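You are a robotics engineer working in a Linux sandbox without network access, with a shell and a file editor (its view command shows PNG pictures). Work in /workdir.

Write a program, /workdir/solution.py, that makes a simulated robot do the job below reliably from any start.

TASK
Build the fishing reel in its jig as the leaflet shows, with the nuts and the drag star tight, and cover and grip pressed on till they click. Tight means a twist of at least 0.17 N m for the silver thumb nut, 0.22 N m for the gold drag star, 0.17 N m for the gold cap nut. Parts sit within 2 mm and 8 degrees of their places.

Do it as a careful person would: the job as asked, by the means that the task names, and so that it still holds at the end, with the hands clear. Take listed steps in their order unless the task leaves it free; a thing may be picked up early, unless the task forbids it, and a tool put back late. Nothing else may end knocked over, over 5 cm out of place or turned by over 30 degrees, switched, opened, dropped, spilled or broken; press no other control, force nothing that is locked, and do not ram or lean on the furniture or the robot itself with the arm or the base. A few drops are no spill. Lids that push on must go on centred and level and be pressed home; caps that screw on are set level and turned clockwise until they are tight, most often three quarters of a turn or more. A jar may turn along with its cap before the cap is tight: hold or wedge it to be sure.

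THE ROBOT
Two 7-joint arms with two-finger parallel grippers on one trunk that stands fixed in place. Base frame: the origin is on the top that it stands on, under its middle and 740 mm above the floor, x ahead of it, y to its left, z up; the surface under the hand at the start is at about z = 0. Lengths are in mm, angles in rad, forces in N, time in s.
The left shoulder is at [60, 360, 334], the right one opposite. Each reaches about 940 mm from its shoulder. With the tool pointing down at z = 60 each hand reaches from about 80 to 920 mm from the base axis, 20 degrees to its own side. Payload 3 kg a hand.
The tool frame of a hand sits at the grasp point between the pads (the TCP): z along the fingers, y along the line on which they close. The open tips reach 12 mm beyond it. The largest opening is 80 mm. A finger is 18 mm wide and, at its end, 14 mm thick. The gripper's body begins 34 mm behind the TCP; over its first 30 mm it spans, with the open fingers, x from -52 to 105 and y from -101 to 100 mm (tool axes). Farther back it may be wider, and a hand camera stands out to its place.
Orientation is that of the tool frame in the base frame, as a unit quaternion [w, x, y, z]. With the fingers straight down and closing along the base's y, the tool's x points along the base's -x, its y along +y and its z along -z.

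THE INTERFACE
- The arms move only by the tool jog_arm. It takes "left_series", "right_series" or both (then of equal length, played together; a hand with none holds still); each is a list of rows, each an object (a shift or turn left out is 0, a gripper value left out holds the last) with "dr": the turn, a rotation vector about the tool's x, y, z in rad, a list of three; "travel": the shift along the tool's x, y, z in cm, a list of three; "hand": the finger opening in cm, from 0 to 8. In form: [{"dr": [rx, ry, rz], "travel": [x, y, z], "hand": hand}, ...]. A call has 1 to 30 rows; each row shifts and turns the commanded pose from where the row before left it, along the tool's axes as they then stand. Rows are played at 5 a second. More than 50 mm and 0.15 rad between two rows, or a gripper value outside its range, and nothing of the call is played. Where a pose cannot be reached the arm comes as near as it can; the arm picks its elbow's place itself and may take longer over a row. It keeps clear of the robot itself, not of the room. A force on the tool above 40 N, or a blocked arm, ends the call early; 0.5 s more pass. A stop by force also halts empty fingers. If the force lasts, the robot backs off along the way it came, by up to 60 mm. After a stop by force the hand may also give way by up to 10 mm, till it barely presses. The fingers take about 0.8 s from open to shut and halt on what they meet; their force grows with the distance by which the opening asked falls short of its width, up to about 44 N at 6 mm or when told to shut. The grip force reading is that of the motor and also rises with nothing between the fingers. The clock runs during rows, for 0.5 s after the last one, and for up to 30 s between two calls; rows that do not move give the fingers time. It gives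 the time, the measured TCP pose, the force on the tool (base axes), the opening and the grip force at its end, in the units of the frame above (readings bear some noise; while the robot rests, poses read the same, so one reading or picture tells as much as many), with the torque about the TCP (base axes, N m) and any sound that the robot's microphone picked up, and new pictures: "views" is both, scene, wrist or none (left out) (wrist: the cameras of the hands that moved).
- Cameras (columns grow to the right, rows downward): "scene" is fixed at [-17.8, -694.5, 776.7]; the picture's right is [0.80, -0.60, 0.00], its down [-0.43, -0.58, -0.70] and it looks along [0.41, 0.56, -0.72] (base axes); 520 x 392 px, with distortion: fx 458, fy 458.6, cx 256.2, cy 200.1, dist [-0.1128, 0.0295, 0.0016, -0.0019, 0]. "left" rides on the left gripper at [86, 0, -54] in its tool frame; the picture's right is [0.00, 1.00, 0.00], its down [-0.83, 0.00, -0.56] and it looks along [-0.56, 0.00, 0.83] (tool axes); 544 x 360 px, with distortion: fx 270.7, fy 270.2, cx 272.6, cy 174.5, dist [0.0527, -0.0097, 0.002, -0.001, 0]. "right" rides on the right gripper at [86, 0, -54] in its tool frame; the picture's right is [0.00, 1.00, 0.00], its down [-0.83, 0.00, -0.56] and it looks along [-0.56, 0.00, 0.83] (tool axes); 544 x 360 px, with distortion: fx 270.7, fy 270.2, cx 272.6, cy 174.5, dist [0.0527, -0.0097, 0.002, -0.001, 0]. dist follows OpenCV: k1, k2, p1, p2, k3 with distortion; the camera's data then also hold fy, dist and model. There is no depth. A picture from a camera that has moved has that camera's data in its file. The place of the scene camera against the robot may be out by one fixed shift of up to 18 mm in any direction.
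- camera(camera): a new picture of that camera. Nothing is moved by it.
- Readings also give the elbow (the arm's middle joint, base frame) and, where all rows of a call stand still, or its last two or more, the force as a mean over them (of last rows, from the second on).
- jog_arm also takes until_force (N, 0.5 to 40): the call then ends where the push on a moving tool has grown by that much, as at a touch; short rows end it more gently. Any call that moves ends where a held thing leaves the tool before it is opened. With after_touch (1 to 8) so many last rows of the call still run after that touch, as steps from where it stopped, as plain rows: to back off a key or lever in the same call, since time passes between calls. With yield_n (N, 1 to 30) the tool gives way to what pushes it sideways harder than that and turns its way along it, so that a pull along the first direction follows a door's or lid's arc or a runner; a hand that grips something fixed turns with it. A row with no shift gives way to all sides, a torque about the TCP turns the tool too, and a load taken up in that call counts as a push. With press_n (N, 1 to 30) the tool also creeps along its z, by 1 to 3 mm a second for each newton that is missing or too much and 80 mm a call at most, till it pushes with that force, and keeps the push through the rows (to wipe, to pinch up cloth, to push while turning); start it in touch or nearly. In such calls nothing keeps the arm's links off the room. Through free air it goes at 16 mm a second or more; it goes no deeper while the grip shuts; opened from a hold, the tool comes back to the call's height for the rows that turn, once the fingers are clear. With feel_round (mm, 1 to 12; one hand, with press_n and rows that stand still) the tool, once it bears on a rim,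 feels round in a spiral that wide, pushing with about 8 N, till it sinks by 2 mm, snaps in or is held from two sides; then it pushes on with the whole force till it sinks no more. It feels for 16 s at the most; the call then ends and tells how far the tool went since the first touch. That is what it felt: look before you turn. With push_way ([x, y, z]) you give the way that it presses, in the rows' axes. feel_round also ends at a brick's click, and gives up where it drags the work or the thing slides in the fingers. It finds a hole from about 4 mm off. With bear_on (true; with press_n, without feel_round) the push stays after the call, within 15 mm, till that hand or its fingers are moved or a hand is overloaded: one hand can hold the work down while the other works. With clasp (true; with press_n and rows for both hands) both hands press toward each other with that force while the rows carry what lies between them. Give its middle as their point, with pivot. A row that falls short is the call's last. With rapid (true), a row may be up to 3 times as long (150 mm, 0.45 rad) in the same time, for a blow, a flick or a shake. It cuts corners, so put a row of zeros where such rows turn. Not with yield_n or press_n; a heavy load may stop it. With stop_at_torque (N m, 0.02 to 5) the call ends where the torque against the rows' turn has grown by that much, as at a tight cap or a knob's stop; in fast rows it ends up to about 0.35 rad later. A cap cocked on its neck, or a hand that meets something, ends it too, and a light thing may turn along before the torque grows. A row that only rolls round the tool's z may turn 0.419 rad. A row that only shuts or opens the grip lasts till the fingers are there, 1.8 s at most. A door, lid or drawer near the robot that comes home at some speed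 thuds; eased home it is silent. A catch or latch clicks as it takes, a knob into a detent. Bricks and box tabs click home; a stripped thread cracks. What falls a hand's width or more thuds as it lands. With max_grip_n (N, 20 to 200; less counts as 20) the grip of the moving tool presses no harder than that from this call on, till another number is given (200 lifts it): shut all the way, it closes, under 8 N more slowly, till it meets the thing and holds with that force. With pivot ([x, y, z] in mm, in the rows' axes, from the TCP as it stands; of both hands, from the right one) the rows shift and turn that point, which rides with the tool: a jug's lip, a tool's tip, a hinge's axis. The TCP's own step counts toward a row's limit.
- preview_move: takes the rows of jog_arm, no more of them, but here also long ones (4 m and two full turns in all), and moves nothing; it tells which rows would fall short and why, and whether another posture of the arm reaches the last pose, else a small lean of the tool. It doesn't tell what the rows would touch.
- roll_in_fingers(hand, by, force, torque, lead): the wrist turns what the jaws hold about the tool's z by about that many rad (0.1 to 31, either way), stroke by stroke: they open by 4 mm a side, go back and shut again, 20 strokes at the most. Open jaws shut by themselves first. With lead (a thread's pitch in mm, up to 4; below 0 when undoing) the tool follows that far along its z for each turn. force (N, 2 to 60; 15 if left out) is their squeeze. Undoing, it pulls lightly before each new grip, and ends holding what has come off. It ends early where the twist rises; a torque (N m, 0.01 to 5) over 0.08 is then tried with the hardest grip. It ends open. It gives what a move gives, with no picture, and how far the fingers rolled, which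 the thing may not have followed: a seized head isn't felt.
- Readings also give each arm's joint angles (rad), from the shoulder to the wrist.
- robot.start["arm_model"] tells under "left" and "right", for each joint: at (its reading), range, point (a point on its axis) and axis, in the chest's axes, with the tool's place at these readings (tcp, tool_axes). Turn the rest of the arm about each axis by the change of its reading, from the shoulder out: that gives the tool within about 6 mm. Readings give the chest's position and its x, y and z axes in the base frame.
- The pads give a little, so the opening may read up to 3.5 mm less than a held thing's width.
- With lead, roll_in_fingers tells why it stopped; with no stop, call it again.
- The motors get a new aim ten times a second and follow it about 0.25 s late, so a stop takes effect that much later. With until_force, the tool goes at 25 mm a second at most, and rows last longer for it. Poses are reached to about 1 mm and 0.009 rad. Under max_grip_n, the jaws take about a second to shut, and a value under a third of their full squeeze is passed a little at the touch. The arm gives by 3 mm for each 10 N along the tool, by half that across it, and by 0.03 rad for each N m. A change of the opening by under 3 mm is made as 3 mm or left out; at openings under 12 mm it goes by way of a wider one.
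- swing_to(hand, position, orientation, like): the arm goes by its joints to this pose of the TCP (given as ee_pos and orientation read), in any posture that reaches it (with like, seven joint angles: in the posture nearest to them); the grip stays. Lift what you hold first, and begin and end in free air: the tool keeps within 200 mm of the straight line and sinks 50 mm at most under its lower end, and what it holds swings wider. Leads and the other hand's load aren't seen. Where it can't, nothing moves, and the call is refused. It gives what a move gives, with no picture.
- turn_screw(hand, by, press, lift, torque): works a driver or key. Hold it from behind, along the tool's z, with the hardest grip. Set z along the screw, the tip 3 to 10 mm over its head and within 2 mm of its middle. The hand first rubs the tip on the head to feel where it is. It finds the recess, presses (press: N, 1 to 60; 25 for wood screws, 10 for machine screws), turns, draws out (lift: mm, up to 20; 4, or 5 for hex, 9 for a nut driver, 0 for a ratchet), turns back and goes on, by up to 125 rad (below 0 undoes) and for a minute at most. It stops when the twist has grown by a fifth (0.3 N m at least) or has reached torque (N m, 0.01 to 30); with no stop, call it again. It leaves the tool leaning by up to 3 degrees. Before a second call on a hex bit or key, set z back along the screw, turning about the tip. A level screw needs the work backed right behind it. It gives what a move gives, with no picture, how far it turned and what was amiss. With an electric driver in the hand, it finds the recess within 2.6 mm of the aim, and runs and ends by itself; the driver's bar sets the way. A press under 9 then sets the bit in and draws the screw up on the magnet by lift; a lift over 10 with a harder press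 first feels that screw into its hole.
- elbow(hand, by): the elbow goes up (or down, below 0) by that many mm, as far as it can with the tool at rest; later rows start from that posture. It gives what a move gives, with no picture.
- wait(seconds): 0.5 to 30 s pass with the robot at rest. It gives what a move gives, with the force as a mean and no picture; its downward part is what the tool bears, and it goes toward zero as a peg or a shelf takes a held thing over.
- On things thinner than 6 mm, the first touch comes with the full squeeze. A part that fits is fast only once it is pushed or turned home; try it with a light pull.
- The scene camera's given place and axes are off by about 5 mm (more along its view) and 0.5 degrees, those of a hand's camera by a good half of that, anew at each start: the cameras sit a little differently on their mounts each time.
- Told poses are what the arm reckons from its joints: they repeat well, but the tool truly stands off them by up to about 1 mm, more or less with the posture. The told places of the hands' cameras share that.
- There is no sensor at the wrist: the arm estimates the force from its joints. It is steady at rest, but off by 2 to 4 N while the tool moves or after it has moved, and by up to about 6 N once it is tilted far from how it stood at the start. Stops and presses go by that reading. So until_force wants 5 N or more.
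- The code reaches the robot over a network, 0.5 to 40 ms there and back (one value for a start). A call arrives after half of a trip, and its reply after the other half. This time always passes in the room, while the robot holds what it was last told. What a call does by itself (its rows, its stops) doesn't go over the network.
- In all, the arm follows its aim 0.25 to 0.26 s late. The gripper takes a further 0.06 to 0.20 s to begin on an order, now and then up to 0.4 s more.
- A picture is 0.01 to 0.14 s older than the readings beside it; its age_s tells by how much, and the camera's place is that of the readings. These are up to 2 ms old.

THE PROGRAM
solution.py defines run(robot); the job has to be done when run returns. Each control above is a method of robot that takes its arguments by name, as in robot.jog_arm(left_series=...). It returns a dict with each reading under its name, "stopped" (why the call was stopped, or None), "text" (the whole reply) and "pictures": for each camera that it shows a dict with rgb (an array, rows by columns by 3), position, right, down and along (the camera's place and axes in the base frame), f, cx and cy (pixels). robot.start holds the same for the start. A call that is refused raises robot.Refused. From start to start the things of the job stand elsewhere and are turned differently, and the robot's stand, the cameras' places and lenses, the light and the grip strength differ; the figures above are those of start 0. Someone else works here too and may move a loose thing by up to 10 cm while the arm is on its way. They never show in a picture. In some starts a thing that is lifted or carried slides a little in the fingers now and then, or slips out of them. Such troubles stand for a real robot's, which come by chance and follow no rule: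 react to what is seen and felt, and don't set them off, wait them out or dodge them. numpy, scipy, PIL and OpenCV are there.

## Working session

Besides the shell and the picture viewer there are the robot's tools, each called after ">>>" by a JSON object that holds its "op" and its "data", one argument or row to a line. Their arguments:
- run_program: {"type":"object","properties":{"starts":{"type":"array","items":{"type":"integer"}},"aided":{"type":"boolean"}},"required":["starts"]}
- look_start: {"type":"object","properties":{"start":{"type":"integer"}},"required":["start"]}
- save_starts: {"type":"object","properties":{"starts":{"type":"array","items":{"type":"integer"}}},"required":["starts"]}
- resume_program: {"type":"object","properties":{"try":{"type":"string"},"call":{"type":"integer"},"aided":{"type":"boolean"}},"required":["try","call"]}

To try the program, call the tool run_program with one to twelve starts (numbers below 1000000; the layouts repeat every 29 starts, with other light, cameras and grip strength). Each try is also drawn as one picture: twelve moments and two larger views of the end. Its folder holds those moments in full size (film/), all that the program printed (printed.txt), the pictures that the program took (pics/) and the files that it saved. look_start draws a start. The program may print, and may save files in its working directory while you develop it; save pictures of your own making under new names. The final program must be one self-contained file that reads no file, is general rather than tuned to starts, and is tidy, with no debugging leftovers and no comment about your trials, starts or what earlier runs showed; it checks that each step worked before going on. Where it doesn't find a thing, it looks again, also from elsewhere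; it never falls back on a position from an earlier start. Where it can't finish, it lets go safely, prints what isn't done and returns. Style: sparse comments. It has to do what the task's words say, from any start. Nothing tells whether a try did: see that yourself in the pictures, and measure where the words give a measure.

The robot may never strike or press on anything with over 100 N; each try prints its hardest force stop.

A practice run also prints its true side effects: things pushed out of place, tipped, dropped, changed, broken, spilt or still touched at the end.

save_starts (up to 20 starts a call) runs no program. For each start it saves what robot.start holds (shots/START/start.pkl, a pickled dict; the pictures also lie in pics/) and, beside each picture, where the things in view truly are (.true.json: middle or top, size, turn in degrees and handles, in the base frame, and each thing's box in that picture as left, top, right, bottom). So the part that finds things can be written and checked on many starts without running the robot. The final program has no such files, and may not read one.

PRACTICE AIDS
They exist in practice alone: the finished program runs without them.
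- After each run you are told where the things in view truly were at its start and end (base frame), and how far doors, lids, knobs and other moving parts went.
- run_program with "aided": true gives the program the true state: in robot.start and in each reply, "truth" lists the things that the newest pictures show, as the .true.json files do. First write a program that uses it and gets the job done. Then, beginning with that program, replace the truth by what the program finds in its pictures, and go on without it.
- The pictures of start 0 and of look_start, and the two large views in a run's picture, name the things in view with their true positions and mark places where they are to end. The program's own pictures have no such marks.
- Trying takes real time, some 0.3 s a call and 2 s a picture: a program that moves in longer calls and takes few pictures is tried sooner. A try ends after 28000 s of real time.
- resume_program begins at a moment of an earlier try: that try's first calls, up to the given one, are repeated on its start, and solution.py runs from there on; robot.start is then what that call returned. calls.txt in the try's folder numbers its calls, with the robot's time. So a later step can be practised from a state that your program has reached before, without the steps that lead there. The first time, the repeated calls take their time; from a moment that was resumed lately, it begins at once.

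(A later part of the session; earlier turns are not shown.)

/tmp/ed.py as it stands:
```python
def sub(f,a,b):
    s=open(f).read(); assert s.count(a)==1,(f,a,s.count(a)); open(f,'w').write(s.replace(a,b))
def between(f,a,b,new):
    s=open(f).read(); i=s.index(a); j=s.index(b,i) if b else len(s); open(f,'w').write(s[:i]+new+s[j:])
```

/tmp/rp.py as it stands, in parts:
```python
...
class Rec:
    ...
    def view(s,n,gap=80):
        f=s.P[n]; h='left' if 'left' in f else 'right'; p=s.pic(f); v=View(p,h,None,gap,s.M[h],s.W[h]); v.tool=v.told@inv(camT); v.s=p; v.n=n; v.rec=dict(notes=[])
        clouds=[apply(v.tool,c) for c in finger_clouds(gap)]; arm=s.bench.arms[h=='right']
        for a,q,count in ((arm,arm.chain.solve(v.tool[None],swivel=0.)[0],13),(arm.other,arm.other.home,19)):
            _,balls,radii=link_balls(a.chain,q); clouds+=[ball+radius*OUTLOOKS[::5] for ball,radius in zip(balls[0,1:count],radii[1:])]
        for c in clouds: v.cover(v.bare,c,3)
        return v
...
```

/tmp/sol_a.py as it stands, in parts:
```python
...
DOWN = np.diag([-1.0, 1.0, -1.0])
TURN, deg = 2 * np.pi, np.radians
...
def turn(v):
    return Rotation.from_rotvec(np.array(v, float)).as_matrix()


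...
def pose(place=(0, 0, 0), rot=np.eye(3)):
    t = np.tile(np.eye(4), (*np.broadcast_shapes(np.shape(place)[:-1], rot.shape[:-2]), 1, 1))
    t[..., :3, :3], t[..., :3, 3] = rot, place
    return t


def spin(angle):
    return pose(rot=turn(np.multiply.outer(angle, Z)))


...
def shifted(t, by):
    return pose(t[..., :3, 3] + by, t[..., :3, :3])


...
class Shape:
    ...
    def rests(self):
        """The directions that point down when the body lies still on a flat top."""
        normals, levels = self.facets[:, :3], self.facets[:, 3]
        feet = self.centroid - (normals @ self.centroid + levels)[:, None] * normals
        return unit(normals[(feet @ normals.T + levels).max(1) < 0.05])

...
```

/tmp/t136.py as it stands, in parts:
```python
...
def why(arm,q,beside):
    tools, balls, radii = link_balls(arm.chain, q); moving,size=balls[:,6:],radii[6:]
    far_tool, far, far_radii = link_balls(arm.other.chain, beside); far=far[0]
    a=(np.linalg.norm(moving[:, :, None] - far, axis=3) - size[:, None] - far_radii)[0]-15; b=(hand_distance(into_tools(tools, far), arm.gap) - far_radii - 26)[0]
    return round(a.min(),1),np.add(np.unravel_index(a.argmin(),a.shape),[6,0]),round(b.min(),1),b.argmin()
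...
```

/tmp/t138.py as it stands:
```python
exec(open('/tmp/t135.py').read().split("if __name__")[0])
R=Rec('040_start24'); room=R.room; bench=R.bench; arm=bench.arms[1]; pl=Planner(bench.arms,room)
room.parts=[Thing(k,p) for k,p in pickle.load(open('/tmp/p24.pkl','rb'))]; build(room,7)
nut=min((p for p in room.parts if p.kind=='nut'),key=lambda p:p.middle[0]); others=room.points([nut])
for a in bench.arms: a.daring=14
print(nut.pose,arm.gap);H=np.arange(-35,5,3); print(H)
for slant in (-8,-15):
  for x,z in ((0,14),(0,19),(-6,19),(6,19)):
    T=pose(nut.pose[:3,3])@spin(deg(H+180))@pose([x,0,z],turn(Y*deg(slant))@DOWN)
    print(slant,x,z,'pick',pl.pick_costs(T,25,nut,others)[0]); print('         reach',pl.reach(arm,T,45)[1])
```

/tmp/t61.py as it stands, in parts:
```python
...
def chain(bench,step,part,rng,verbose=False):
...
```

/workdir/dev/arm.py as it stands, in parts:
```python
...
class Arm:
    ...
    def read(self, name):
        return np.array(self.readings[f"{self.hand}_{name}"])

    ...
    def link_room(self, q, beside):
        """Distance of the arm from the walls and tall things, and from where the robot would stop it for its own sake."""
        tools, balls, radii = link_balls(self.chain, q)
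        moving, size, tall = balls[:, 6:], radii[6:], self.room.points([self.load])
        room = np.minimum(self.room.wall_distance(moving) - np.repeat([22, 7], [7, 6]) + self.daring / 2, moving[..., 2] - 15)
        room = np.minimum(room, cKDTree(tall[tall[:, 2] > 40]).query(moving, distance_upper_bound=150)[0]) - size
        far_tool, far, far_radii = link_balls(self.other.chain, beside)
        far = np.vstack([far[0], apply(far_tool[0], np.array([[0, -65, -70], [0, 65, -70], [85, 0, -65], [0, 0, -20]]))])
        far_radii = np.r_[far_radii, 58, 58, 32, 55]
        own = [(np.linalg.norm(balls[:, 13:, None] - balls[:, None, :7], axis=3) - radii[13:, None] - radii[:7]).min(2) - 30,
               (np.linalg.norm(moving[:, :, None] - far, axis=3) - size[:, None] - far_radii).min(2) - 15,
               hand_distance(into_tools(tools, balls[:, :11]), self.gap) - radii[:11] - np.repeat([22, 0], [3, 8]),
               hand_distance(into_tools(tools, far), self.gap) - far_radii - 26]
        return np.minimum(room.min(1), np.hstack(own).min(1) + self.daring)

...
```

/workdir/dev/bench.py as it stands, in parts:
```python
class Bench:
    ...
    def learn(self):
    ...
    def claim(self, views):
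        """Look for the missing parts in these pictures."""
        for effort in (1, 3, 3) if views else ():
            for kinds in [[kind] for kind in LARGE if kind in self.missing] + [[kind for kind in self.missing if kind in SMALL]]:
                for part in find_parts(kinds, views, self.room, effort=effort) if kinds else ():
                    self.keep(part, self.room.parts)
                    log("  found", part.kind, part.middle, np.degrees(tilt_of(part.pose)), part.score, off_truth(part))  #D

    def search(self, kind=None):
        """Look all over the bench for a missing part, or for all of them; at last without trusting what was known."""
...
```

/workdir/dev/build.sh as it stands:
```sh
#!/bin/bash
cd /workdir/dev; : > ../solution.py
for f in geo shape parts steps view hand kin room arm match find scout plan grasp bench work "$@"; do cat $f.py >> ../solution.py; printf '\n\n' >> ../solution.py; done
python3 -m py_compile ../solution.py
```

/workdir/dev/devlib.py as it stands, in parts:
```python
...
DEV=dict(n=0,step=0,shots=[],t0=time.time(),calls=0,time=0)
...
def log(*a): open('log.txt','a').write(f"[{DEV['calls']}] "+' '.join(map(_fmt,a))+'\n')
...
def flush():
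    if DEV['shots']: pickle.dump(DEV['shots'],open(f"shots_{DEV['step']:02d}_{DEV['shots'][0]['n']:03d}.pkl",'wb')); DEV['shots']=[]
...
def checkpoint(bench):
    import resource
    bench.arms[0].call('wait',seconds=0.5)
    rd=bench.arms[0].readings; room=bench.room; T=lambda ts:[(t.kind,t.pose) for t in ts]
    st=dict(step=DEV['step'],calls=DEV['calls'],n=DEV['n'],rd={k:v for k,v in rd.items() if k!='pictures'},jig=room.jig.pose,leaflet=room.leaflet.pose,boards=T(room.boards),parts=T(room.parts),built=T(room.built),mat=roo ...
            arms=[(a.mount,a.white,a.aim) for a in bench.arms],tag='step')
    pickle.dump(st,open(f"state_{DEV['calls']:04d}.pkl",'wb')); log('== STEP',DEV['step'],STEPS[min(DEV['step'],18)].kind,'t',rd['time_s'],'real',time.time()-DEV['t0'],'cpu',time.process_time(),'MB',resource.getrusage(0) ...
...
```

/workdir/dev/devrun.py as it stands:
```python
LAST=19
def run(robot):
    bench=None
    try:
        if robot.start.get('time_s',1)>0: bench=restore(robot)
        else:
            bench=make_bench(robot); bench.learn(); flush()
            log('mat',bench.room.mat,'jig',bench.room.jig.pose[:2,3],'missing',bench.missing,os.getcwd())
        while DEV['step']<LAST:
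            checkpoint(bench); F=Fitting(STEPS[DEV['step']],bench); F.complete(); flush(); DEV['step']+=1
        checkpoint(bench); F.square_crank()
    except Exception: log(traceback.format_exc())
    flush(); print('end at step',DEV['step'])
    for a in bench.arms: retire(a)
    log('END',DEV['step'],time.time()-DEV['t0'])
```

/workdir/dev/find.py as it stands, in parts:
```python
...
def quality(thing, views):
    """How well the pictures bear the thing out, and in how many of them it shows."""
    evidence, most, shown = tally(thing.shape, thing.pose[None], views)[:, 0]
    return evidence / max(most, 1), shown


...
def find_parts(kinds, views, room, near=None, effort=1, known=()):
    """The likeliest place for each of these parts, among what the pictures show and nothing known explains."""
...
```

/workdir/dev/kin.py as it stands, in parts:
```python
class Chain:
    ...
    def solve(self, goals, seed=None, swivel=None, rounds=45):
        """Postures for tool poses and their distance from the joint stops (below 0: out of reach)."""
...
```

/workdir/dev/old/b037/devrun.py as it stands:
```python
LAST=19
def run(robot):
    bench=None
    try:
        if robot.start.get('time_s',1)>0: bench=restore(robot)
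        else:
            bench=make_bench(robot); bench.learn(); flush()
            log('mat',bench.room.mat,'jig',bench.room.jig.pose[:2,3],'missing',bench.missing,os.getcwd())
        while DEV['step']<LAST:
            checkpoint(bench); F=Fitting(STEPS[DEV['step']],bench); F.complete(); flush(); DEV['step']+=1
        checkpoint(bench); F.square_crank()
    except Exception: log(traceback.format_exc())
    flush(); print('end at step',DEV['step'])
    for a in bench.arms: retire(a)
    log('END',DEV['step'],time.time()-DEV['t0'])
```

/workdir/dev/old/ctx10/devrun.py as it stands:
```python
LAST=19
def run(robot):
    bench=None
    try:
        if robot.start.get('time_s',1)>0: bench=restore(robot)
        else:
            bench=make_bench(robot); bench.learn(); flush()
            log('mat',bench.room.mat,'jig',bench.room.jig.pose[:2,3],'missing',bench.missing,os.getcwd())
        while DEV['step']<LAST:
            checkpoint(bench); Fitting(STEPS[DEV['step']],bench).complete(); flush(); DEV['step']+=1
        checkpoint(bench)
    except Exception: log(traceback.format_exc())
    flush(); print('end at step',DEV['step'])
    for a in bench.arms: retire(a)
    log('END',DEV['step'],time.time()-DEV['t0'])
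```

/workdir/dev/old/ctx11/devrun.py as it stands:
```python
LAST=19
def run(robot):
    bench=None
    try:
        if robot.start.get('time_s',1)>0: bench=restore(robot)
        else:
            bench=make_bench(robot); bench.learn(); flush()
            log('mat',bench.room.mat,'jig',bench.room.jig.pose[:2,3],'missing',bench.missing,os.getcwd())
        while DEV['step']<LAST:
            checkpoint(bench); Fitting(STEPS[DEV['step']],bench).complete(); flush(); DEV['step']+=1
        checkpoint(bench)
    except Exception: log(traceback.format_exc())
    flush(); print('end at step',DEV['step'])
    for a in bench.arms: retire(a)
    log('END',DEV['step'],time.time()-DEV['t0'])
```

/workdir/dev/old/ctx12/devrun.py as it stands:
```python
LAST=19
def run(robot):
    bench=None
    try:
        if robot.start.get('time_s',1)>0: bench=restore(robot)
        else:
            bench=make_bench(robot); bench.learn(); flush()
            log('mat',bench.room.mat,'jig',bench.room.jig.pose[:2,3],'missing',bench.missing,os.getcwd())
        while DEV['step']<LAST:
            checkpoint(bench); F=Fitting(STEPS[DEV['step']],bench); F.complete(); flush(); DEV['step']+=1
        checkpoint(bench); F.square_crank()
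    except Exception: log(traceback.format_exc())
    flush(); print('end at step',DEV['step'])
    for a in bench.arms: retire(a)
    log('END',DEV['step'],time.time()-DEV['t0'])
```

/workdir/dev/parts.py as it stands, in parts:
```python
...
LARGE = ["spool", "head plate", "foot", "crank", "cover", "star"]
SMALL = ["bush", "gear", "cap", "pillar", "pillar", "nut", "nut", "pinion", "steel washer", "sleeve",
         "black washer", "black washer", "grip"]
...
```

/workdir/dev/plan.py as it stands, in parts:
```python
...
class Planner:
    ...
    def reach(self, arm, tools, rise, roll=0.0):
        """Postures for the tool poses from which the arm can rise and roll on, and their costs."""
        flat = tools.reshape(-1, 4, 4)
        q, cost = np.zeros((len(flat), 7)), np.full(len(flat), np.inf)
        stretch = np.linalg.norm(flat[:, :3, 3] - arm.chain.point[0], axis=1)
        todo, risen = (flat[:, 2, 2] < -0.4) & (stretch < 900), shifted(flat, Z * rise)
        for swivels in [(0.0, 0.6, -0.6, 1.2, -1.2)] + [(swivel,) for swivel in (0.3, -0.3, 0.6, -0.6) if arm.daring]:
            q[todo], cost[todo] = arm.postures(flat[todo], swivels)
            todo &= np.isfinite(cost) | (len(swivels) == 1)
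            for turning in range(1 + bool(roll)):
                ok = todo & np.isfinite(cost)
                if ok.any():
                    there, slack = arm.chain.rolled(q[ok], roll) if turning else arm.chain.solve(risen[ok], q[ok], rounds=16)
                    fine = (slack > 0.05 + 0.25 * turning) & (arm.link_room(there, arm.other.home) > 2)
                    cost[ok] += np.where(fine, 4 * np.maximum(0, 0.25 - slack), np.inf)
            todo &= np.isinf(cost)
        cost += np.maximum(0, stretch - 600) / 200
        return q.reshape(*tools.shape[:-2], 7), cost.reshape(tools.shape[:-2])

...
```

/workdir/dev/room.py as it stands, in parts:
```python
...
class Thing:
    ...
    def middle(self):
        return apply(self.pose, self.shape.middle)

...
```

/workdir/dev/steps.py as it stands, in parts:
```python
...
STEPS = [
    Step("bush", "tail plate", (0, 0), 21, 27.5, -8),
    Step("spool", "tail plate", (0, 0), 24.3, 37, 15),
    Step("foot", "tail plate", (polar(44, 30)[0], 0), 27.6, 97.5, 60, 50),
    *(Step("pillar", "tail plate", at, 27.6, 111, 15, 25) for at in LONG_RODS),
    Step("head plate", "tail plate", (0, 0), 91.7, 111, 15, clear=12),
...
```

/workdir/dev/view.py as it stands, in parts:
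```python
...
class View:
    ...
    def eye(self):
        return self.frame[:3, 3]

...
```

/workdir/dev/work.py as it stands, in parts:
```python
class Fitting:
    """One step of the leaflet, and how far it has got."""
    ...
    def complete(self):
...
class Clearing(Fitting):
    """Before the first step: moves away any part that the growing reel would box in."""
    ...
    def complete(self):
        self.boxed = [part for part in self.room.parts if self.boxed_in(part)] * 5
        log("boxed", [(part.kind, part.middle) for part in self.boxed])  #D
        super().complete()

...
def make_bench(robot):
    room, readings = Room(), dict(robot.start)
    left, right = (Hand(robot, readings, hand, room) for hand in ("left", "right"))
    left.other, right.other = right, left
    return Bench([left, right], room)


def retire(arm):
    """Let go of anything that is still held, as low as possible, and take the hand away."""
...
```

```bash
cd /workdir/dev; cat > devtest.py <<'EOF'
def run(robot):
    bench=None; n=int(os.getcwd().split('start')[-1].split('/')[0])
    try:
        bench=make_bench(robot); bench.learn(); flush(); room=bench.room
        log('mat',bench.room.mat,'jig',bench.room.jig.pose[:2,3],'missing',bench.missing,os.getcwd()); checkpoint(bench)
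        if n==24:
            room.built+=[Thing(step.kind, room.jig.pose @ pose([*step.at, step.seat])) for step in STEPS[:7]]
        Clearing(STEPS[0],bench).complete(); flush()
        while DEV['step']<(3 if n%29==26 else 0):
            checkpoint(bench); F=Fitting(STEPS[DEV['step']],bench); F.complete(); flush(); DEV['step']+=1
        checkpoint(bench)
    except Exception: log(traceback.format_exc())
    flush(); print('end at step',DEV['step'])
    for a in bench.arms: retire(a)
    log('END',DEV['step'],time.time()-DEV['t0'])
EOF
sed -i "s/bench.learn(); flush()$/bench.learn(); flush(); Clearing(STEPS[0],bench).complete()/" devrun.py; ./build.sh devlib devtest; ls ../runs | tail -8; grep -h "^\[.*mat" ../runs/037_start58/log.txt | cut -c1-300
```

```text
039_start21
039_start22
039_start23
040_start24
040_start25
040_start26
040_start27
040_start28
[145] mat ((0.00 -598.93) (698.81 598.07)) jig (284.81 1.07) missing () /workdir/runs/037_start58
```

>>> {"op": "run_program", "data": {
  "starts": [24,53,26],
  "aided": true
}}

```text
start 24: the program ran to its end; ended at 496 s after 193 calls; force stops 0; side effects: none; picture: runs/041_start24/film.png
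truly, at the start (base frame, mm): green braid spool middle [463.0, 502.0, 46.0], turned -131.0 degrees; reel foot middle [364.0, 615.0, 13.0], turned -134.0 degrees; frame pillar middle [233.0, 410.0, 42.0], turned -90.0 degrees; frame pillar middle [233.0, 355.0, 42.0], turned -90.0 degrees; reel head plate middle [320.0, 289.0, 48.0], turned 178.0 degrees; brass main gear middle [182.0, -39.0, 11.0], turned 114.0 degrees; black drag washer middle [300.0, 10.0, 19.0], turned -90.0 degrees; steel drag washer middle [300.0, -60.0, 20.0], turned -90.0 degrees; black drag washer middle [300.0, -130.0, 19.0], turned -90.0 degrees; flanged drag sleeve middle [138.0, 102.0, 9.0], turned -29.0 degrees; crank arm middle [157.0, -216.0, 15.0], turned 45.0 degrees; silver thumb nut middle [160.0, 259.0, 7.0], turned -55.0 degrees; black gear cover middle [369.0, 176.0, 13.0], turned 6.0 degrees; gold drag star middle [500.0, -196.0, 6.0], turned -130.0 degrees; gold cap nut middle [236.0, -144.0, 17.0], turned 116.0 degrees; black crank grip middle [289.0, -319.0, 16.0], turned 162.0 degrees
truly, at the end (base frame, mm): brass spool bush middle [155.0, 516.0, 8.0], turned 112.0 degrees; green braid spool middle [463.0, 502.0, 46.0], turned -131.0 degrees; reel foot middle [364.0, 615.0, 13.0], turned -134.0 degrees; frame pillar middle [233.0, 410.0, 42.0], turned -90.0 degrees; frame pillar middle [233.0, 355.0, 42.0], turned -90.0 degrees; reel head plate middle [320.0, 289.0, 48.0], turned 178.0 degrees; brass main gear middle [182.0, -39.0, 11.0], turned 114.0 degrees; black drag washer middle [300.0, 10.0, 19.0], turned -90.0 degrees; steel drag washer middle [300.0, -60.0, 20.0], turned -90.0 degrees; black drag washer middle [300.0, -130.0, 19.0], turned -90.0 degrees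; flanged drag sleeve middle [138.0, 102.0, 9.0], turned -29.0 degrees; crank arm middle [157.0, -216.0, 15.0], turned 45.0 degrees; silver thumb nut middle [179.0, 455.0, 7.0], turned 114.0 degrees; silver thumb nut middle [160.0, 259.0, 7.0], turned -55.0 degrees; black gear cover middle [369.0, 176.0, 13.0], turned 6.0 degrees; gold drag star middle [500.0, -196.0, 6.0], turned -130.0 degrees
Trying again: the nut cannot be taken hold of.
Trying again: the nut cannot be taken hold of.
Trying again: the right arm did not get through: out of reach.
Trying again: the right arm did not get through: out of reach.
Trying again: the right arm did not get through: out of reach.
end at step 0

start 53: the program ran to its end; ended at 292 s after 131 calls; force stops 0; side effects: none; picture: runs/041_start53/film.png
truly, at the start (base frame, mm): green braid spool middle [463.0, 502.0, 46.0], turned -131.0 degrees; reel foot middle [364.0, 615.0, 13.0], turned -134.0 degrees; frame pillar middle [233.0, 355.0, 42.0], turned -90.0 degrees; reel head plate middle [320.0, 289.0, 48.0], turned 178.0 degrees; brass main gear middle [182.0, -39.0, 11.0], turned 114.0 degrees; black drag washer middle [300.0, 10.0, 19.0], turned -90.0 degrees; steel drag washer middle [300.0, -60.0, 20.0], turned -90.0 degrees; black drag washer middle [300.0, -130.0, 19.0], turned -90.0 degrees; flanged drag sleeve middle [138.0, 102.0, 9.0], turned -29.0 degrees; crank arm middle [157.0, -216.0, 15.0], turned 45.0 degrees; silver thumb nut middle [160.0, 259.0, 7.0], turned -55.0 degrees; black gear cover middle [369.0, 176.0, 13.0], turned 6.0 degrees; gold drag star middle [500.0, -196.0, 6.0], turned -130.0 degrees; gold cap nut middle [236.0, -144.0, 17.0], turned 116.0 degrees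; black crank grip middle [289.0, -319.0, 16.0], turned 162.0 degrees; leaflet middle [541.0, 183.0, 133.0], turned -90.0 degrees
truly, at the end (base frame, mm): brass spool bush middle [155.0, 516.0, 8.0], turned 112.0 degrees; green braid spool middle [463.0, 502.0, 46.0], turned -131.0 degrees; reel foot middle [364.0, 615.0, 13.0], turned -134.0 degrees; frame pillar middle [233.0, 410.0, 42.0], turned -90.0 degrees; frame pillar middle [233.0, 355.0, 42.0], turned -90.0 degrees; reel head plate middle [320.0, 289.0, 48.0], turned 178.0 degrees; brass main gear middle [182.0, -39.0, 11.0], turned 114.0 degrees; black drag washer middle [300.0, 10.0, 19.0], turned -90.0 degrees; steel drag washer middle [300.0, -60.0, 20.0], turned -90.0 degrees; black drag washer middle [300.0, -130.0, 19.0], turned -90.0 degrees; flanged drag sleeve middle [138.0, 102.0, 9.0], turned -29.0 degrees; crank arm middle [157.0, -216.0, 15.0], turned 45.0 degrees; silver thumb nut middle [179.0, 455.0, 7.0], turned 114.0 degrees; silver thumb nut middle [390.0, -90.0, 17.0], turned -104.0 degrees; black gear cover middle [369.0, 176.0, 13.0], turned 6.0 degrees; gold drag star middle [500.0, -196.0, 6.0], turned -130.0 degrees
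end at step 0

start 26: the program ran to its end; ended at 494 s after 254 calls; force stops 0; side effects: none; picture: runs/041_start26/film.png
truly, at the start (base frame, mm): brass spool bush middle [418.0, 102.0, 8.0], turned -173.0 degrees; green braid spool middle [356.0, 499.0, 46.0], turned -91.0 degrees; reel foot middle [272.0, 460.0, 25.0], turned -112.0 degrees; frame pillar middle [291.0, 302.0, 42.0], turned -91.0 degrees; frame pillar middle [290.0, 247.0, 42.0], turned -91.0 degrees; reel head plate middle [389.0, 311.0, 48.0], turned 37.0 degrees; brass main gear middle [417.0, -123.0, 15.0], turned 178.0 degrees; black drag washer middle [350.0, -90.0, 19.0], turned -90.0 degrees; steel drag washer middle [350.0, -160.0, 20.0], turned -90.0 degrees; black drag washer middle [350.0, -230.0, 19.0], turned -90.0 degrees; flanged drag sleeve middle [211.0, -180.0, 9.0], turned 3.0 degrees; crank arm middle [284.0, -366.0, 25.0], turned -86.0 degrees; silver thumb nut middle [348.0, 418.0, 17.0], turned 154.0 degrees; silver thumb nut middle [232.0, 269.0, 7.0], turned -123.0 degrees; black gear cover middle [559.0, -216.0, 13.0], turned -89.0 degrees; gold drag star middle [258.0, -91.0, 16.0], turned -122.0 degrees
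truly, at the end (base frame, mm): green braid spool middle [285.0, 50.0, 70.0], turned -70.0 degrees; reel foot middle [330.0, 49.0, 60.0], turned -90.0 degrees; frame pillar middle [291.0, 302.0, 42.0], turned -91.0 degrees; frame pillar middle [290.0, 247.0, 42.0], turned -91.0 degrees; reel head plate middle [389.0, 311.0, 48.0], turned 37.0 degrees; steel pinion middle [382.0, 110.0, 6.0], turned 12.0 degrees; brass main gear middle [417.0, -123.0, 15.0], turned 178.0 degrees; black drag washer middle [350.0, -90.0, 19.0], turned -90.0 degrees; steel drag washer middle [350.0, -160.0, 20.0], turned -90.0 degrees; black drag washer middle [350.0, -230.0, 19.0], turned -90.0 degrees; flanged drag sleeve middle [211.0, -180.0, 9.0], turned 3.0 degrees; crank arm middle [284.0, -366.0, 25.0], turned -86.0 degrees; silver thumb nut middle [348.0, 418.0, 17.0], turned 154.0 degrees; silver thumb nut middle [232.0, 269.0, 7.0], turned -123.0 degrees; black gear cover middle [559.0, -216.0, 13.0], turned -89.0 degrees; gold drag star middle [258.0, -91.0, 16.0], turned -122.0 degrees
Trying again: the foot seems to have been moved.
Trying again: the foot seems to have been moved.
end at step 3
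```

```bash
cd /workdir/runs; sed -n '/boxed/,$p' 041_start24/log.txt | cut -c1-260; tail -n 62 041_start24/trace.txt | cut -c1-330 | head -40; sed -n '/boxed/,$p' 041_start53/log.txt | cut -c1-260; sed -n '/found foot/p;/boxed/,$p' 041_start26/log.txt | cut -c1-220 | grep -v "lower\|held"
```

```text
[88] boxed ((nut (159.60 258.33 7.01)) (nut (159.60 258.33 7.01)) (nut (159.60 258.33 7.01)) (nut (159.60 258.33 7.01)) (nut (159.60 258.33 7.01)))
[100]   review pillar (234.63 354.20 42.03) (232.80 355.76 42.01)
[100] TROUBLE the nut cannot be taken hold of
[117]   review pillar (234.63 354.20 42.03) (232.82 355.51 42.30)
[117] TROUBLE the nut cannot be taken hold of
[139] TROUBLE the right arm did not get through: out of reach
[160] TROUBLE the right arm did not get through: out of reach
[172]   review pillar (234.63 354.20 42.03) (232.90 355.67 42.11)
[180] TROUBLE the right arm did not get through: out of reach
[183] == STEP 0 bush t 490.40 real 645.75 cpu 308.79 MB 434
[186] END 0 648.59
123 331.8 right swing_to {'position': '(186.55 244.06 220.79)', 'like': '(0.53 0.48 0.89 1.95 -0.35 0.88 -1.04)'} -> (186.10 243.80 220.70) q (0.53 0.47 0.89 1.95 -0.34 0.88 -1.05) F (1.90 -1.00 -1.60) gap 80.0  
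124 332.9 right swing_to {'position': '(175.32 250.54 91.44)', 'like': '(0.70 0.71 0.69 1.94 -0.54 0.67 -0.92)'} -> (175.00 250.40 91.60) q (0.70 0.71 0.69 1.94 -0.54 0.67 -0.92) F (0.80 -0.70 1.30) gap 80.0  
126 335.5 right swing_to {'position': '(186.83 243.85 220.41)', 'like': '(0.53 0.48 0.89 1.94 -0.35 0.88 -1.04)'} -> (186.90 243.60 220.90) q (0.53 0.47 0.88 1.95 -0.34 0.88 -1.04) F (2.40 0.30 -1.00) gap 80.0  
127 337.4 right swing_to {'position': '(429.83 -51.34 300.14)', 'like': '(0.31 -0.12 0.44 2.27 -0.17 1.07 -0.48)'} -> (430.30 -51.50 300.50) q (0.25 -0.13 0.50 2.27 -0.16 1.07 -0.48) F (0.20 0.30 -1.30) gap 80.0  
128 339.8 right swing_to {'position': '(390.00 -330.00 380.00)', 'like': '(0.09 -0.72 0.00 2.60 0.00 1.26 0.09)'} -> (390.20 -329.40 379.70) q (0.09 -0.72 0.01 2.60 0.00 1.26 0.09) F (1.40 -0.90 -2.00) gap 80.0  
129 343.5 right swing_to {'position': '(422.12 -57.31 287.77)', 'like': '(0.44 -0.24 0.29 2.49 -0.12 0.75 -1.53)'} -> (421.80 -58.00 288.10) q (0.46 -0.24 0.27 2.49 -0.13 0.75 -1.52) F (0.70 -0.40 -1.00) gap 80.0  
130 346.4 right swing_to {'position': '(151.87 200.85 179.67)', 'like': '(0.78 0.24 0.59 2.38 -0.24 0.24 -3.16)'} -> (151.00 200.50 179.40) q (0.74 0.25 0.62 2.37 -0.28 0.25 -3.12) F (5.10 0.10 1.10) gap 80.0  
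131 347.7 right swing_to {'position': '(159.94 250.20 129.67)', 'like': '(1.14 0.44 0.25 2.19 -0.15 0.19 -3.22)'} -> (159.90 249.50 129.40) q (1.12 0.44 0.26 2.20 -0.16 0.20 -3.22) F (2.40 -2.10 -0.30) gap 80.0  
133 363.7 right jog_arm {'right_series': 1, 'max_grip_n': '20'} -> (159.80 249.40 129.40) q (1.13 0.44 0.26 2.20 -0.16 0.20 -3.22) F (2.80 -2.30 -0.60) gap 40.0  
134 369.1 right swing_to {'position': '(425.80 98.59 251.77)', 'like': '(0.81 0.09 0.08 2.29 0.02 0.43 -1.37)'} -> (426.00 98.50 252.20) q (0.86 0.09 0.04 2.29 0.04 0.43 -1.38) F (1.50 0.20 -1.00) gap 40.0  
135 371.2 right swing_to {'position': '(178.02 224.14 168.73)', 'like': '(0.95 0.38 0.41 2.05 -0.01 0.74 -1.55)'} -> (179.00 223.90 168.60) q (0.93 0.39 0.43 2.05 -0.03 0.74 -1.54) F (2.10 -1.20 -1.10) gap 40.0  
  refused right swing_to (132.01 209.95 101.54) like (1.03 0.47 0.38 2.14 -0.06 0.56 -1.47) from (0.93 0.39 0.43 2.05 -0.03 0.74 -1.54) swing_to was refused: it found no way there; nothing moved
136 373.5 right jog_arm {'right_series': 5} -> (136.00 211.60 106.80) q (0.99 0.47 0.42 2.13 -0.09 0.57 -1.45) F (1.80 -0.70 -1.20) gap 40.0  
137 374.5 right swing_to {'position': '(149.29 210.55 111.54)', 'like': '(1.01 0.45 0.38 2.13 -0.05 0.59 -1.50)'} -> (148.80 210.60 112.20) q (0.97 0.46 0.42 2.13 -0.08 0.59 -1.48) F (0.80 -0.20 -2.00) gap 40.0  
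138 375.6 right swing_to {'position': '(129.30 162.40 156.72)', 'like': '(0.89 0.24 0.51 2.31 0.04 0.61 -1.53)'} -> (129.40 162.00 157.00) q (0.89 0.24 0.52 2.32 0.04 0.61 -1.54) F (1.70 0.80 -0.70) gap 40.0  
  refused right swing_to (157.01 259.95 61.54) like (1.08 0.67 0.32 1.91 -0.10 0.59 -1.47) from (0.89 0.24 0.52 2.32 0.04 0.61 -1.54) swing_to was refused: it found no way there; nothing moved
139 377.0 right jog_arm {'right_series': 5} -> (150.10 242.70 90.00) q (0.99 0.58 0.42 2.00 -0.12 0.59 -1.46) F (0.30 -1.80 0.00) gap 40.0  
140 378.6 left wait {'seconds': '1.00'} -> (319.40 360.20 660.00) q (-0.00 -0.70 0.00 1.83 0.00 2.02 -0.00) F (-0.90 1.10 -0.10) gap 80.0  
141 380.1 right wait {'seconds': '1.00'} -> (150.00 242.40 89.70) q (0.99 0.58 0.41 2.00 -0.12 0.59 -1.46) F (0.70 -2.20 0.10) gap 40.0  
142 382.3 right swing_to {'position': '(175.30 250.35 91.44)', 'like': '(0.70 0.70 0.69 1.94 -0.54 0.67 -0.92)'} -> (175.30 250.90 92.00) q (0.70 0.70 0.69 1.94 -0.55 0.67 -0.92) F (2.30 -1.10 -0.90) gap 40.0  
144 385.1 right swing_to {'position': '(175.74 250.43 141.20)', 'like': '(0.65 0.61 0.76 1.95 -0.48 0.75 -0.96)'} -> (176.40 250.10 141.80) q (0.64 0.61 0.76 1.96 -0.48 0.74 -0.96) F (1.50 2.10 -2.70) gap 40.0  
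145 387.1 right swing_to {'position': '(441.36 -47.74 274.15)', 'like': '(0.37 -0.06 0.38 2.28 -0.24 1.00 -0.43)'} -> (441.30 -47.90 274.40) q (0.35 -0.06 0.40 2.28 -0.24 1.00 -0.43) F (0.50 1.40 -1.80) gap 40.0  
146 389.1 right swing_to {'position': '(390.00 -330.00 380.00)', 'like': '(0.09 -0.72 0.00 2.60 0.00 1.26 0.09)'} -> (390.00 -330.40 380.20) q (0.08 -0.72 0.00 2.60 0.01 1.26 0.09) F (1.10 0.40 -0.40) gap 40.0  
147 392.0 right swing_to {'position': '(422.05 -57.38 287.72)', 'like': '(0.44 -0.24 0.29 2.49 -0.12 0.75 -1.53)'} -> (422.30 -57.00 288.20) q (0.46 -0.24 0.28 2.49 -0.13 0.76 -1.52) F (1.80 -1.50 -1.10) gap 40.0  
148 394.9 right swing_to {'position': '(151.84 200.66 179.67)', 'like': '(0.78 0.24 0.59 2.38 -0.24 0.24 -3.16)'} -> (151.80 200.80 180.20) q (0.74 0.25 0.62 2.37 -0.29 0.24 -3.12) F (3.90 -2.20 1.60) gap 40.0  
149 396.2 right swing_to {'position': '(159.92 250.00 129.67)', 'like': '(1.14 0.44 0.25 2.20 -0.15 0.19 -3.22)'} -> (160.00 249.90 129.90) q (1.12 0.44 0.26 2.20 -0.17 0.19 -3.21) F (2.20 -1.30 0.70) gap 40.0  
151 418.4 right jog_arm {'right_series': 1, 'max_grip_n': '20'} -> (160.10 249.90 129.90) q (1.12 0.44 0.26 2.20 -0.17 0.19 -3.21) F (2.10 -1.50 0.10) gap 40.0  
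152 421.0 right swing_to {'position': '(151.85 200.41 179.68)', 'like': '(0.76 0.25 0.61 2.38 -0.25 0.24 -3.15)'} -> (151.90 200.60 179.90) q (0.76 0.25 0.61 2.38 -0.24 0.24 -3.15) F (3.60 -0.30 -2.60) gap 40.0  
153 424.0 right swing_to {'position': '(422.73 -58.37 286.40)', 'like': '(0.42 -0.24 0.31 2.49 -0.12 0.75 -1.53)'} -> (423.00 -58.50 286.80) q (0.46 -0.24 0.27 2.49 -0.14 0.75 -1.52) F (1.00 0.10 -1.70) gap 40.0  
154 426.9 right swing_to {'position': '(390.00 -330.00 380.00)', 'like': '(0.09 -0.72 0.00 2.60 0.00 1.26 0.09)'} -> (390.20 -330.10 380.10) q (0.08 -0.72 0.01 2.60 0.01 1.26 0.09) F (1.80 0.30 -1.00) gap 40.0  
155 428.8 right swing_to {'position': '(391.83 -52.22 305.03)', 'like': '(0.51 -0.26 0.24 2.42 0.03 0.98 -0.67)'} -> (391.50 -51.90 305.00) q (0.51 -0.26 0.24 2.42 0.03 0.98 -0.67) F (2.30 -1.50 -1.80) gap 40.0  
156 430.7 right swing_to {'position': '(134.92 184.20 191.55)', 'like': '(0.93 0.21 0.48 2.23 0.06 0.70 -1.44)'} -> (134.20 184.30 192.00) q (0.92 0.21 0.49 2.23 0.05 0.70 -1.43) F (1.60 -0.60 -0.80) gap 40.0  
157 431.6 right swing_to {'position': '(134.92 184.20 141.55)', 'like': '(0.96 0.32 0.44 2.25 0.01 0.58 -1.41)'} -> (134.90 184.70 142.20) q (0.94 0.32 0.46 2.24 -0.01 0.59 -1.40) F (1.70 -0.60 1.00) gap 40.0  
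159 432.8 right swing_to {'position': '(151.96 209.84 191.55)', 'like': '(0.95 0.29 0.44 2.13 0.03 0.73 -1.43)'} -> (152.00 209.80 191.80) q (0.96 0.29 0.43 2.12 0.02 0.74 -1.43) F (0.70 -1.60 -2.20) gap 40.0  
  refused right swing_to (159.92 259.20 61.55) like (1.07 0.66 0.32 1.92 -0.11 0.57 -1.37) from (0.96 0.29 0.43 2.12 0.02 0.74 -1.43) swing_to was refused: it found no way there; nothing moved
160 434.2 right jog_arm {'right_series': 5} -> (158.70 250.00 101.30) q (1.02 0.56 0.38 1.97 -0.10 0.62 -1.37) F (2.40 -0.70 -0.60) gap 40.0  
161 435.7 left wait {'seconds': '1.00'} -> (319.50 359.90 660.00) q (-0.00 -0.70 0.00 1.83 0.00 2.01 -0.00) F (-0.40 1.10 0.30) gap 80.0  
162 437.3 right wait {'seconds': '1.00'} -> (158.80 249.90 101.60) q (1.02 0.56 0.38 1.98 -0.10 0.62 -1.37) F (2.30 -0.70 -0.70) gap 40.0  
  refused right swing_to (175.29 250.32 91.45) like (0.70 0.70 0.69 1.94 -0.54 0.67 -0.92) from (1.02 0.56 0.38 1.98 -0.10 0.62 -1.37) swing_to was refused: it found no way there; nothing moved
163 438.9 right jog_arm {'right_series': 5} -> (158.80 249.90 101.60) q (1.02 0.56 0.38 1.98 -0.10 0.62 -1.37) F (2.40 -0.70 -0.70) gap 40.0  
[87] boxed ((nut (160.21 258.56 7.18)) (nut (160.21 258.56 7.18)) (nut (160.21 258.56 7.18)) (nut (160.21 258.56 7.18)) (nut (160.21 258.56 7.18)))
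[112]   there? 0.81 0.54 1.00 False 0
[112]   pick shift (-0.27 -0.23 0.12) tilt 0.00 <-0.4 0.8 -0.2 y-55.0 t0> q (0.61 2.00) (0.35 0.40 0.36 0.33)
[115]   gap 23.90 25 19.40 (0.46 -0.10 0.16) (0.30 -1.90 2.00)
[123]    held (-0.28 -0.03 -0.05) px 0.58 (0.57 -0.05 -0.05 -0.03) true <-0.7 -0.1 1.0 y-104.0 t0>
[125]   set down (390.00 -90.52 10.00) 0.27
[128] == STEP 0 bush t 286.20 real 432.43 cpu 198.14 MB 431
[131] END 0 435.98
[91]   found foot (272.07 459.28 26.01) 37.57 414.61 <-0.1 0.7 -1.0 y-112.0 t38>
[92] boxed ()
[93] == STEP 0 bush t 200.80 real 294.24 cpu 129.47 MB 472
[100] plan bush (418.89 101.81 8.12) 0.00 <-0.9 0.2 -0.1 y-173.0 t0> True 3.64 left drop 0.00 hold (-3.00 0.00 20.70) lean -8.00 cpu 17.09
[107]   there? 0.78 0.62 1.00 False 0
[107]   pick shift (-0.58 -0.07 0.29) tilt 0.00 <-0.3 0.3 -0.4 y-173.0 t0> q (0.78 2.00) (0.39 0.27 0.37 0.38)
[110]   gap 21.10 22 17.80 (0.21 -0.05 0.39) (-0.20 -0.70 1.60)
[120]   host tail plate (-0.16 -0.60 0.76) (-0.06 0.12 0.50) (0.30 0.20 0.21 0.13 0.13) yaw 0.38 -
[123]   inserted (0.53 0.54 3.21) drop 0.00 inside 5.00
[131]   host tail plate (0.75 -0.01 0.02) (-0.00 -0.16 -0.09) (0.28 0.21 0.22 0.12 0.15) yaw 0.29 -
[131]   check (0.55 4.28 5.89 7.67) (0.73 0.55 0.47 0.38) 0 (0.11 0.14 0.55) true <-0.7 0.3 -0.6 y147.0 t0>
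[132] == STEP 1 spool t 278.30 real 381.68 cpu 153.37 MB 472
[140] plan spool (356.55 498.38 46.97) 9.05 <-0.6 0.6 -1.0 y-91.0 t9> True 0.17 left drop 0.00 hold (0.00 0.00 87.50) lean 15.00 cpu 0.41
[145]   there? 0.75 0.69 0.98 False 0
[145]   pick shift (-0.23 0.20 0.05) tilt 9.11 <-0.3 0.4 -1.0 y-91.0 t9> q (0.76 1.85) (0.31 0.38 0.27 0.33 0.34)
[148]   gap 6.50 6.20 25.10 (-0.23 0.13 0.39) (0.40 1.40 0.20)
[156]   host tail plate (0.70 -0.28 -0.80) (0.02 -0.00 -0.02) (0.38 0.36 0.34 0.22 0.24) yaw 0.27 -
[159]   inserted (-0.61 0.25 3.74) drop 0.00 inside 11.20
[165]   host tail plate (-0.92 0.41 0.34) (0.00 0.12 0.05) (0.29 0.25 0.26 0.18 0.14) yaw 0.32 -
[165]   check (0.38 4.52 6.24 7.76) (0.62 0.35 0.28 0.25) 0 (0.05 -0.32 0.38) true <-0.6 0.5 -0.4 y-70.0 t0>
[166] == STEP 2 foot t 336.60 real 432.93 cpu 160.74 MB 472
[176] plan foot (271.51 459.67 25.00) 39.35 <0.5 0.3 -0.0 y-112.0 t38> True 3.40 left drop 0.00 hold (0.00 0.00 54.00) lean 15.00 cpu 1.59
[186]   there? 0.47 0.03 1.00 True 0
[186] TROUBLE the foot seems to have been moved
[198] plan foot (270.79 459.47 25.36) 39.83 <1.2 0.5 -0.4 y-112.0 t38> True 3.46 left drop 0.00 hold (0.00 0.00 54.00) lean 15.00 cpu 3.19
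[209]   there? 0.47 -0.03 1.00 True 1
[209] TROUBLE the foot seems to have been moved
[221] plan foot (270.76 459.07 24.59) 39.59 <1.2 0.9 0.4 y-112.0 t38> True 3.42 left drop 0.00 hold (0.00 0.00 55.50) lean 15.00 cpu 1.42
[231]   there? 0.54 -0.05 1.00 True 2
[231]   pick shift (1.20 0.48 -0.38) tilt 39.15 <0.0 0.4 0.8 y-112.0 t38> q (0.09 2.00) (0.18 0.14 0.25 0.23 0.24)
[234]   gap 56.90 57 17.80 (0.03 -0.48 0.24) (1.50 1.00 -0.10)
[241]   host tail plate (0.19 -0.40 -0.42) (-0.00 0.01 0.06) (0.33 0.28 0.29 0.21 0.21) yaw 0.38 -
[245]   inserted (-0.16 0.47 3.22) drop 0.00 inside 68.40
[251]   host tail plate (-0.53 -0.12 0.26) (-0.00 0.13 -0.23) (0.30 0.27 0.26 0.20 0.21) yaw 0.15 -
[251]   check (0.36 4.67 6.10 7.69) (0.56 0.42 0.38 0.32) 0 (-0.65 -0.38 0.36) true <0.3 -0.1 0.1 y-90.0 t0>
[252] == STEP 3 pillar t 488.50 real 561.29 cpu 180.39 MB 472
[254] END 3 564.66
```

```bash
cd /workdir/dev; ./build.sh devlib devrun; cat > /tmp/t140.py <<'EOF'
exec(open('/tmp/t138.py').read().split("print(nut.pose")[0]); exec('def why'+open('/tmp/t136.py').read().split('def why')[1].split('for step')[0])
import re
for run in ('041_start24','041_start53'):
  L=open(f'/workdir/runs/{run}/trace.txt').read().split('\n')
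  for a,l in zip(L,L[1:]):
    m=re.search(r'^(\d+) \S+ right (\w+).* q \((.*?)\)',l)
    if m and int(m[1])>88:
        q=np.array(m[3].split(),float); w=why(arm,q,arm.other.home)
        if min(w[0],w[2])<8 and m[2]!='wait': print(m[1],m[2],'STOP' if 'refused' in a else '',w)
print()
for q0 in (0,-.4,-.8,-1.1):
  home=arm.other.rests[0]+q0*np.eye(7)[0]
  for h in (-23,-17):
    T=(pose(nut.pose[:3,3])@spin(deg(h+180))@pose([0,0,15],turn(Y*deg(-8))@DOWN))[None]
    for sw in (0,.3,.45):
        q,s=arm.chain.solve(T,swivel=sw); q2,s2=arm.chain.solve(shifted(T,Z*45),q,rounds=16)
        print(q0,h,sw,arm.link_room(q,home),why(arm,q,home),why(arm,q2,home))
EOF
python3 /tmp/t140.py | sed 's/np.float64//g;s/np.int64//g'
```

```text
99 swing_to  (71.0, array([17,  5]), 0.5, 5)
106 swing_to  (36.5, array([17,  5]), -1.2, 5)
110 swing_to  (105.3, array([15, 13]), -1.4, 5)
112 jog_arm STOP (6.2, array([15,  5]), -1.8, 2)
116 swing_to  (72.3, array([17,  5]), 6.1, 5)
123 swing_to  (38.5, array([17,  5]), -1.7, 5)
126 swing_to  (42.3, array([17,  5]), 3.8, 5)
130 swing_to  (54.0, array([17,  5]), 7.0, 5)
131 swing_to  (23.2, array([17,  5]), -5.5, 5)
133 jog_arm  (18.8, array([17,  5]), -9.5, 5)
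136 jog_arm STOP (13.4, array([17,  5]), -1.5, 5)
137 swing_to  (22.4, array([17,  5]), 6.6, 5)
139 jog_arm STOP (4.6, array([15,  5]), 1.4, 1)
144 swing_to  (17.4, array([17,  5]), 7.6, 5)
148 swing_to  (53.8, array([17,  5]), 4.4, 5)
149 swing_to  (22.5, array([17,  5]), -6.4, 5)
151 jog_arm  (22.5, array([17,  5]), -6.4, 5)
152 swing_to  (53.5, array([17,  5]), 5.1, 5)
156 swing_to  (31.9, array([17,  5]), -5.5, 5)
157 swing_to  (27.9, array([17,  5]), 3.0, 5)
159 swing_to  (26.4, array([17,  5]), -1.7, 5)
160 jog_arm STOP (-4.2, array([15,  5]), 7.5, 5)
163 jog_arm STOP (-1.8, array([15,  5]), 9.2, 5)
170 swing_to  (55.8, array([17,  5]), 7.9, 5)
171 swing_to  (15.6, array([17,  5]), -13.3, 5)
173 jog_arm  (17.6, array([17,  5]), -10.9, 5)
174 swing_to  (52.7, array([17,  5]), 2.7, 5)
180 jog_arm STOP (1.4, array([15,  5]), 12.8, 1)
184 jog_arm STOP (1.3, array([15,  5]), -6.2, 5)
99 swing_to  (36.8, array([17,  5]), 7.0, 2)
106 swing_to  (44.8, array([17,  5]), 5.3, 5)

0 -23 0 [7.87] (4.4, array([15,  5]), -6.1, 0) (-21.7, array([15,  5]), -6.0, 1)
0 -23 0.3 [7.87] (29.3, array([15,  5]), -6.1, 0) (4.5, array([15,  5]), -6.0, 1)
0 -23 0.45 [0.08] (33.4, array([18,  5]), -6.1, 0) (16.1, array([18,  5]), -6.0, 1)
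0 -17 0 [8.26] (2.1, array([15,  5]), -5.7, 0) (-24.0, array([15,  5]), -5.2, 1)
0 -17 0.3 [8.26] (26.1, array([15,  5]), -5.7, 0) (1.2, array([15,  5]), -5.2, 1)
0 -17 0.45 [1.54] (33.3, array([18,  5]), -5.7, 0) (14.4, array([15,  5]), -5.2, 1)
-0.4 -23 0 [7.87] (6.5, array([15,  5]), -6.1, 0) (-19.2, array([15,  5]), -6.0, 1)
-0.4 -23 0.3 [7.87] (15.6, array([18,  5]), -6.1, 0) (-4.1, array([18,  5]), -6.0, 1)
-0.4 -23 0.45 [0.08] (15.6, array([18,  5]), -6.1, 0) (-4.1, array([18,  5]), -6.0, 1)
-0.4 -17 0 [8.26] (4.0, array([15,  5]), -5.7, 0) (-21.9, array([15,  5]), -5.2, 1)
-0.4 -17 0.3 [8.26] (15.2, array([18,  5]), -5.7, 0) (-4.5, array([18,  5]), -5.2, 1)
-0.4 -17 0.45 [1.54] (15.2, array([18,  5]), -5.7, 0) (-4.5, array([18,  5]), -5.2, 1)
-0.8 -23 0 [7.87] (7.6, array([18,  5]), -6.1, 0) (-13.4, array([18,  5]), -6.0, 1)
-0.8 -23 0.3 [7.87] (7.6, array([18,  5]), -6.1, 0) (-13.4, array([18,  5]), -6.0, 1)
-0.8 -23 0.45 [0.08] (7.6, array([18,  5]), -6.1, 0) (-13.4, array([18,  5]), -6.0, 1)
-0.8 -17 0 [8.26] (6.7, array([18,  5]), -5.7, 0) (-14.5, array([18,  5]), -5.2, 1)
-0.8 -17 0.3 [8.26] (6.7, array([18,  5]), -5.7, 0) (-14.5, array([18,  5]), -5.2, 1)
-0.8 -17 0.45 [1.54] (6.7, array([18,  5]), -5.7, 0) (-14.5, array([18,  5]), -5.2, 1)
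-1.1 -23 0 [7.87] (10.1, array([18,  5]), -6.1, 0) (-10.5, array([18,  5]), -6.0, 1)
-1.1 -23 0.3 [7.87] (10.1, array([18,  5]), -6.1, 0) (-10.5, array([18,  5]), -6.0, 1)
-1.1 -23 0.45 [0.08] (10.1, array([18,  5]), -6.1, 0) (-10.5, array([18,  5]), -6.0, 1)
-1.1 -17 0 [8.26] (8.7, array([18,  5]), -5.7, 0) (-12.1, array([18,  5]), -5.2, 1)
-1.1 -17 0.3 [8.26] (8.7, array([18,  5]), -5.7, 0) (-12.1, array([18,  5]), -5.2, 1)
-1.1 -17 0.45 [1.54] (8.7, array([18,  5]), -5.7, 0) (-12.1, array([18,  5]), -5.2, 1)
```

```bash
cd /workdir/dev; cat > /tmp/e5.py <<'EOF'
exec(open('/tmp/ed.py').read())
sub('arm.py','''        own = [(np.linalg.norm(balls[:, 13:, None] - balls[:, None, :7], axis=3) - radii[13:, None] - radii[:7]).min(2) - 30,
               (np.linalg.norm(moving[:, :, None] - far, axis=3) - size[:, None] - far_radii).min(2) - 15,
''','''        room = np.minimum(room, (np.linalg.norm(moving[:, :, None] - far, axis=3) - size[:, None] - far_radii).min(2) - 18)
        own = [(np.linalg.norm(balls[:, 13:, None] - balls[:, None, :7], axis=3) - radii[13:, None] - radii[:7]).min(2) - 30,
''')
sub('plan.py','(0.3, -0.3, 0.6, -0.6)','(0.35, -0.35, 0.6, -0.6)')
EOF
python3 /tmp/e5.py; ./build.sh devlib devrun; cat > /tmp/t141.py <<'EOF'
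exec(open('/tmp/rp.py').read())
for run in sys.argv[1:]:
    R=Rec(run); room=R.room; bench=R.bench
    first_jog=next(int(l[0]) for l in R.L if int(l[0])>20 and l[3]=='jog_arm')
    ns=[n for n in R.C[14:] if n<first_jog-6][:16]; ws=[R.view(n) for n in ns]
    t0=time.process_time(); bench.claim(ws); print(run,len(ws),'missing',bench.missing,round(time.process_time()-t0),flush=True)
    for e in (1,3):
        t0=time.process_time(); out=[]
        for k in sorted(set(LARGE+SMALL)):
            out+=[(k,p.middle.round(),round(quality(p,ws)[0],2)) for p in find_parts([k],ws,room,effort=e)]
        print('  extra',e,out,round(time.process_time()-t0),flush=True)
EOF
(python3 /tmp/t141.py 040_start25 040_start27 > /tmp/o1.txt 2>&1 &  python3 /tmp/t141.py 040_start28 039_start21 > /tmp/o2.txt 2>&1; wait); cat /tmp/o1.txt /tmp/o2.txt | sed 's/np.float64//g;s/array//g'
```

```text
0.4400292092399914
0.4460052950553889
040_start25 16 missing [] 42
  extra 1 [] 14
  extra 3 [('black washer', ([287., 525.,  14.]), 0.3)] 63
0.48384173067331515
0.43780319378305216
040_start27 16 missing [] 44
  extra 1 [('black washer', ([330., 427.,  15.]), 0.49), ('pillar', ([  14., -233.,   32.]), 0.25)] 14
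  extra 3 [('black washer', ([334., 426.,  14.]), 0.52), ('pillar', ([  12., -234.,   32.]), 0.25)] 91
0.4242841205964367
0.40324657403353503
040_start28 16 missing ['head plate'] 54
  extra 1 [('black washer', ([273., 182.,  15.]), 0.2)] 18
  extra 3 [('black washer', ([311., 180.,  15.]), 0.33)] 67
0.4215449966926924
0.43251035176720015
039_start21 16 missing ['gear'] 40
  extra 1 [('black washer', ([124., -95.,  14.]), 0.35)] 13
  extra 3 [('black washer', ([125., -91.,  14.]), 0.25), ('crank', ([ 479., -563.,    9.]), 1.15), ('pillar', ([ 450., -555.,    6.]), 1.23)] 91
```

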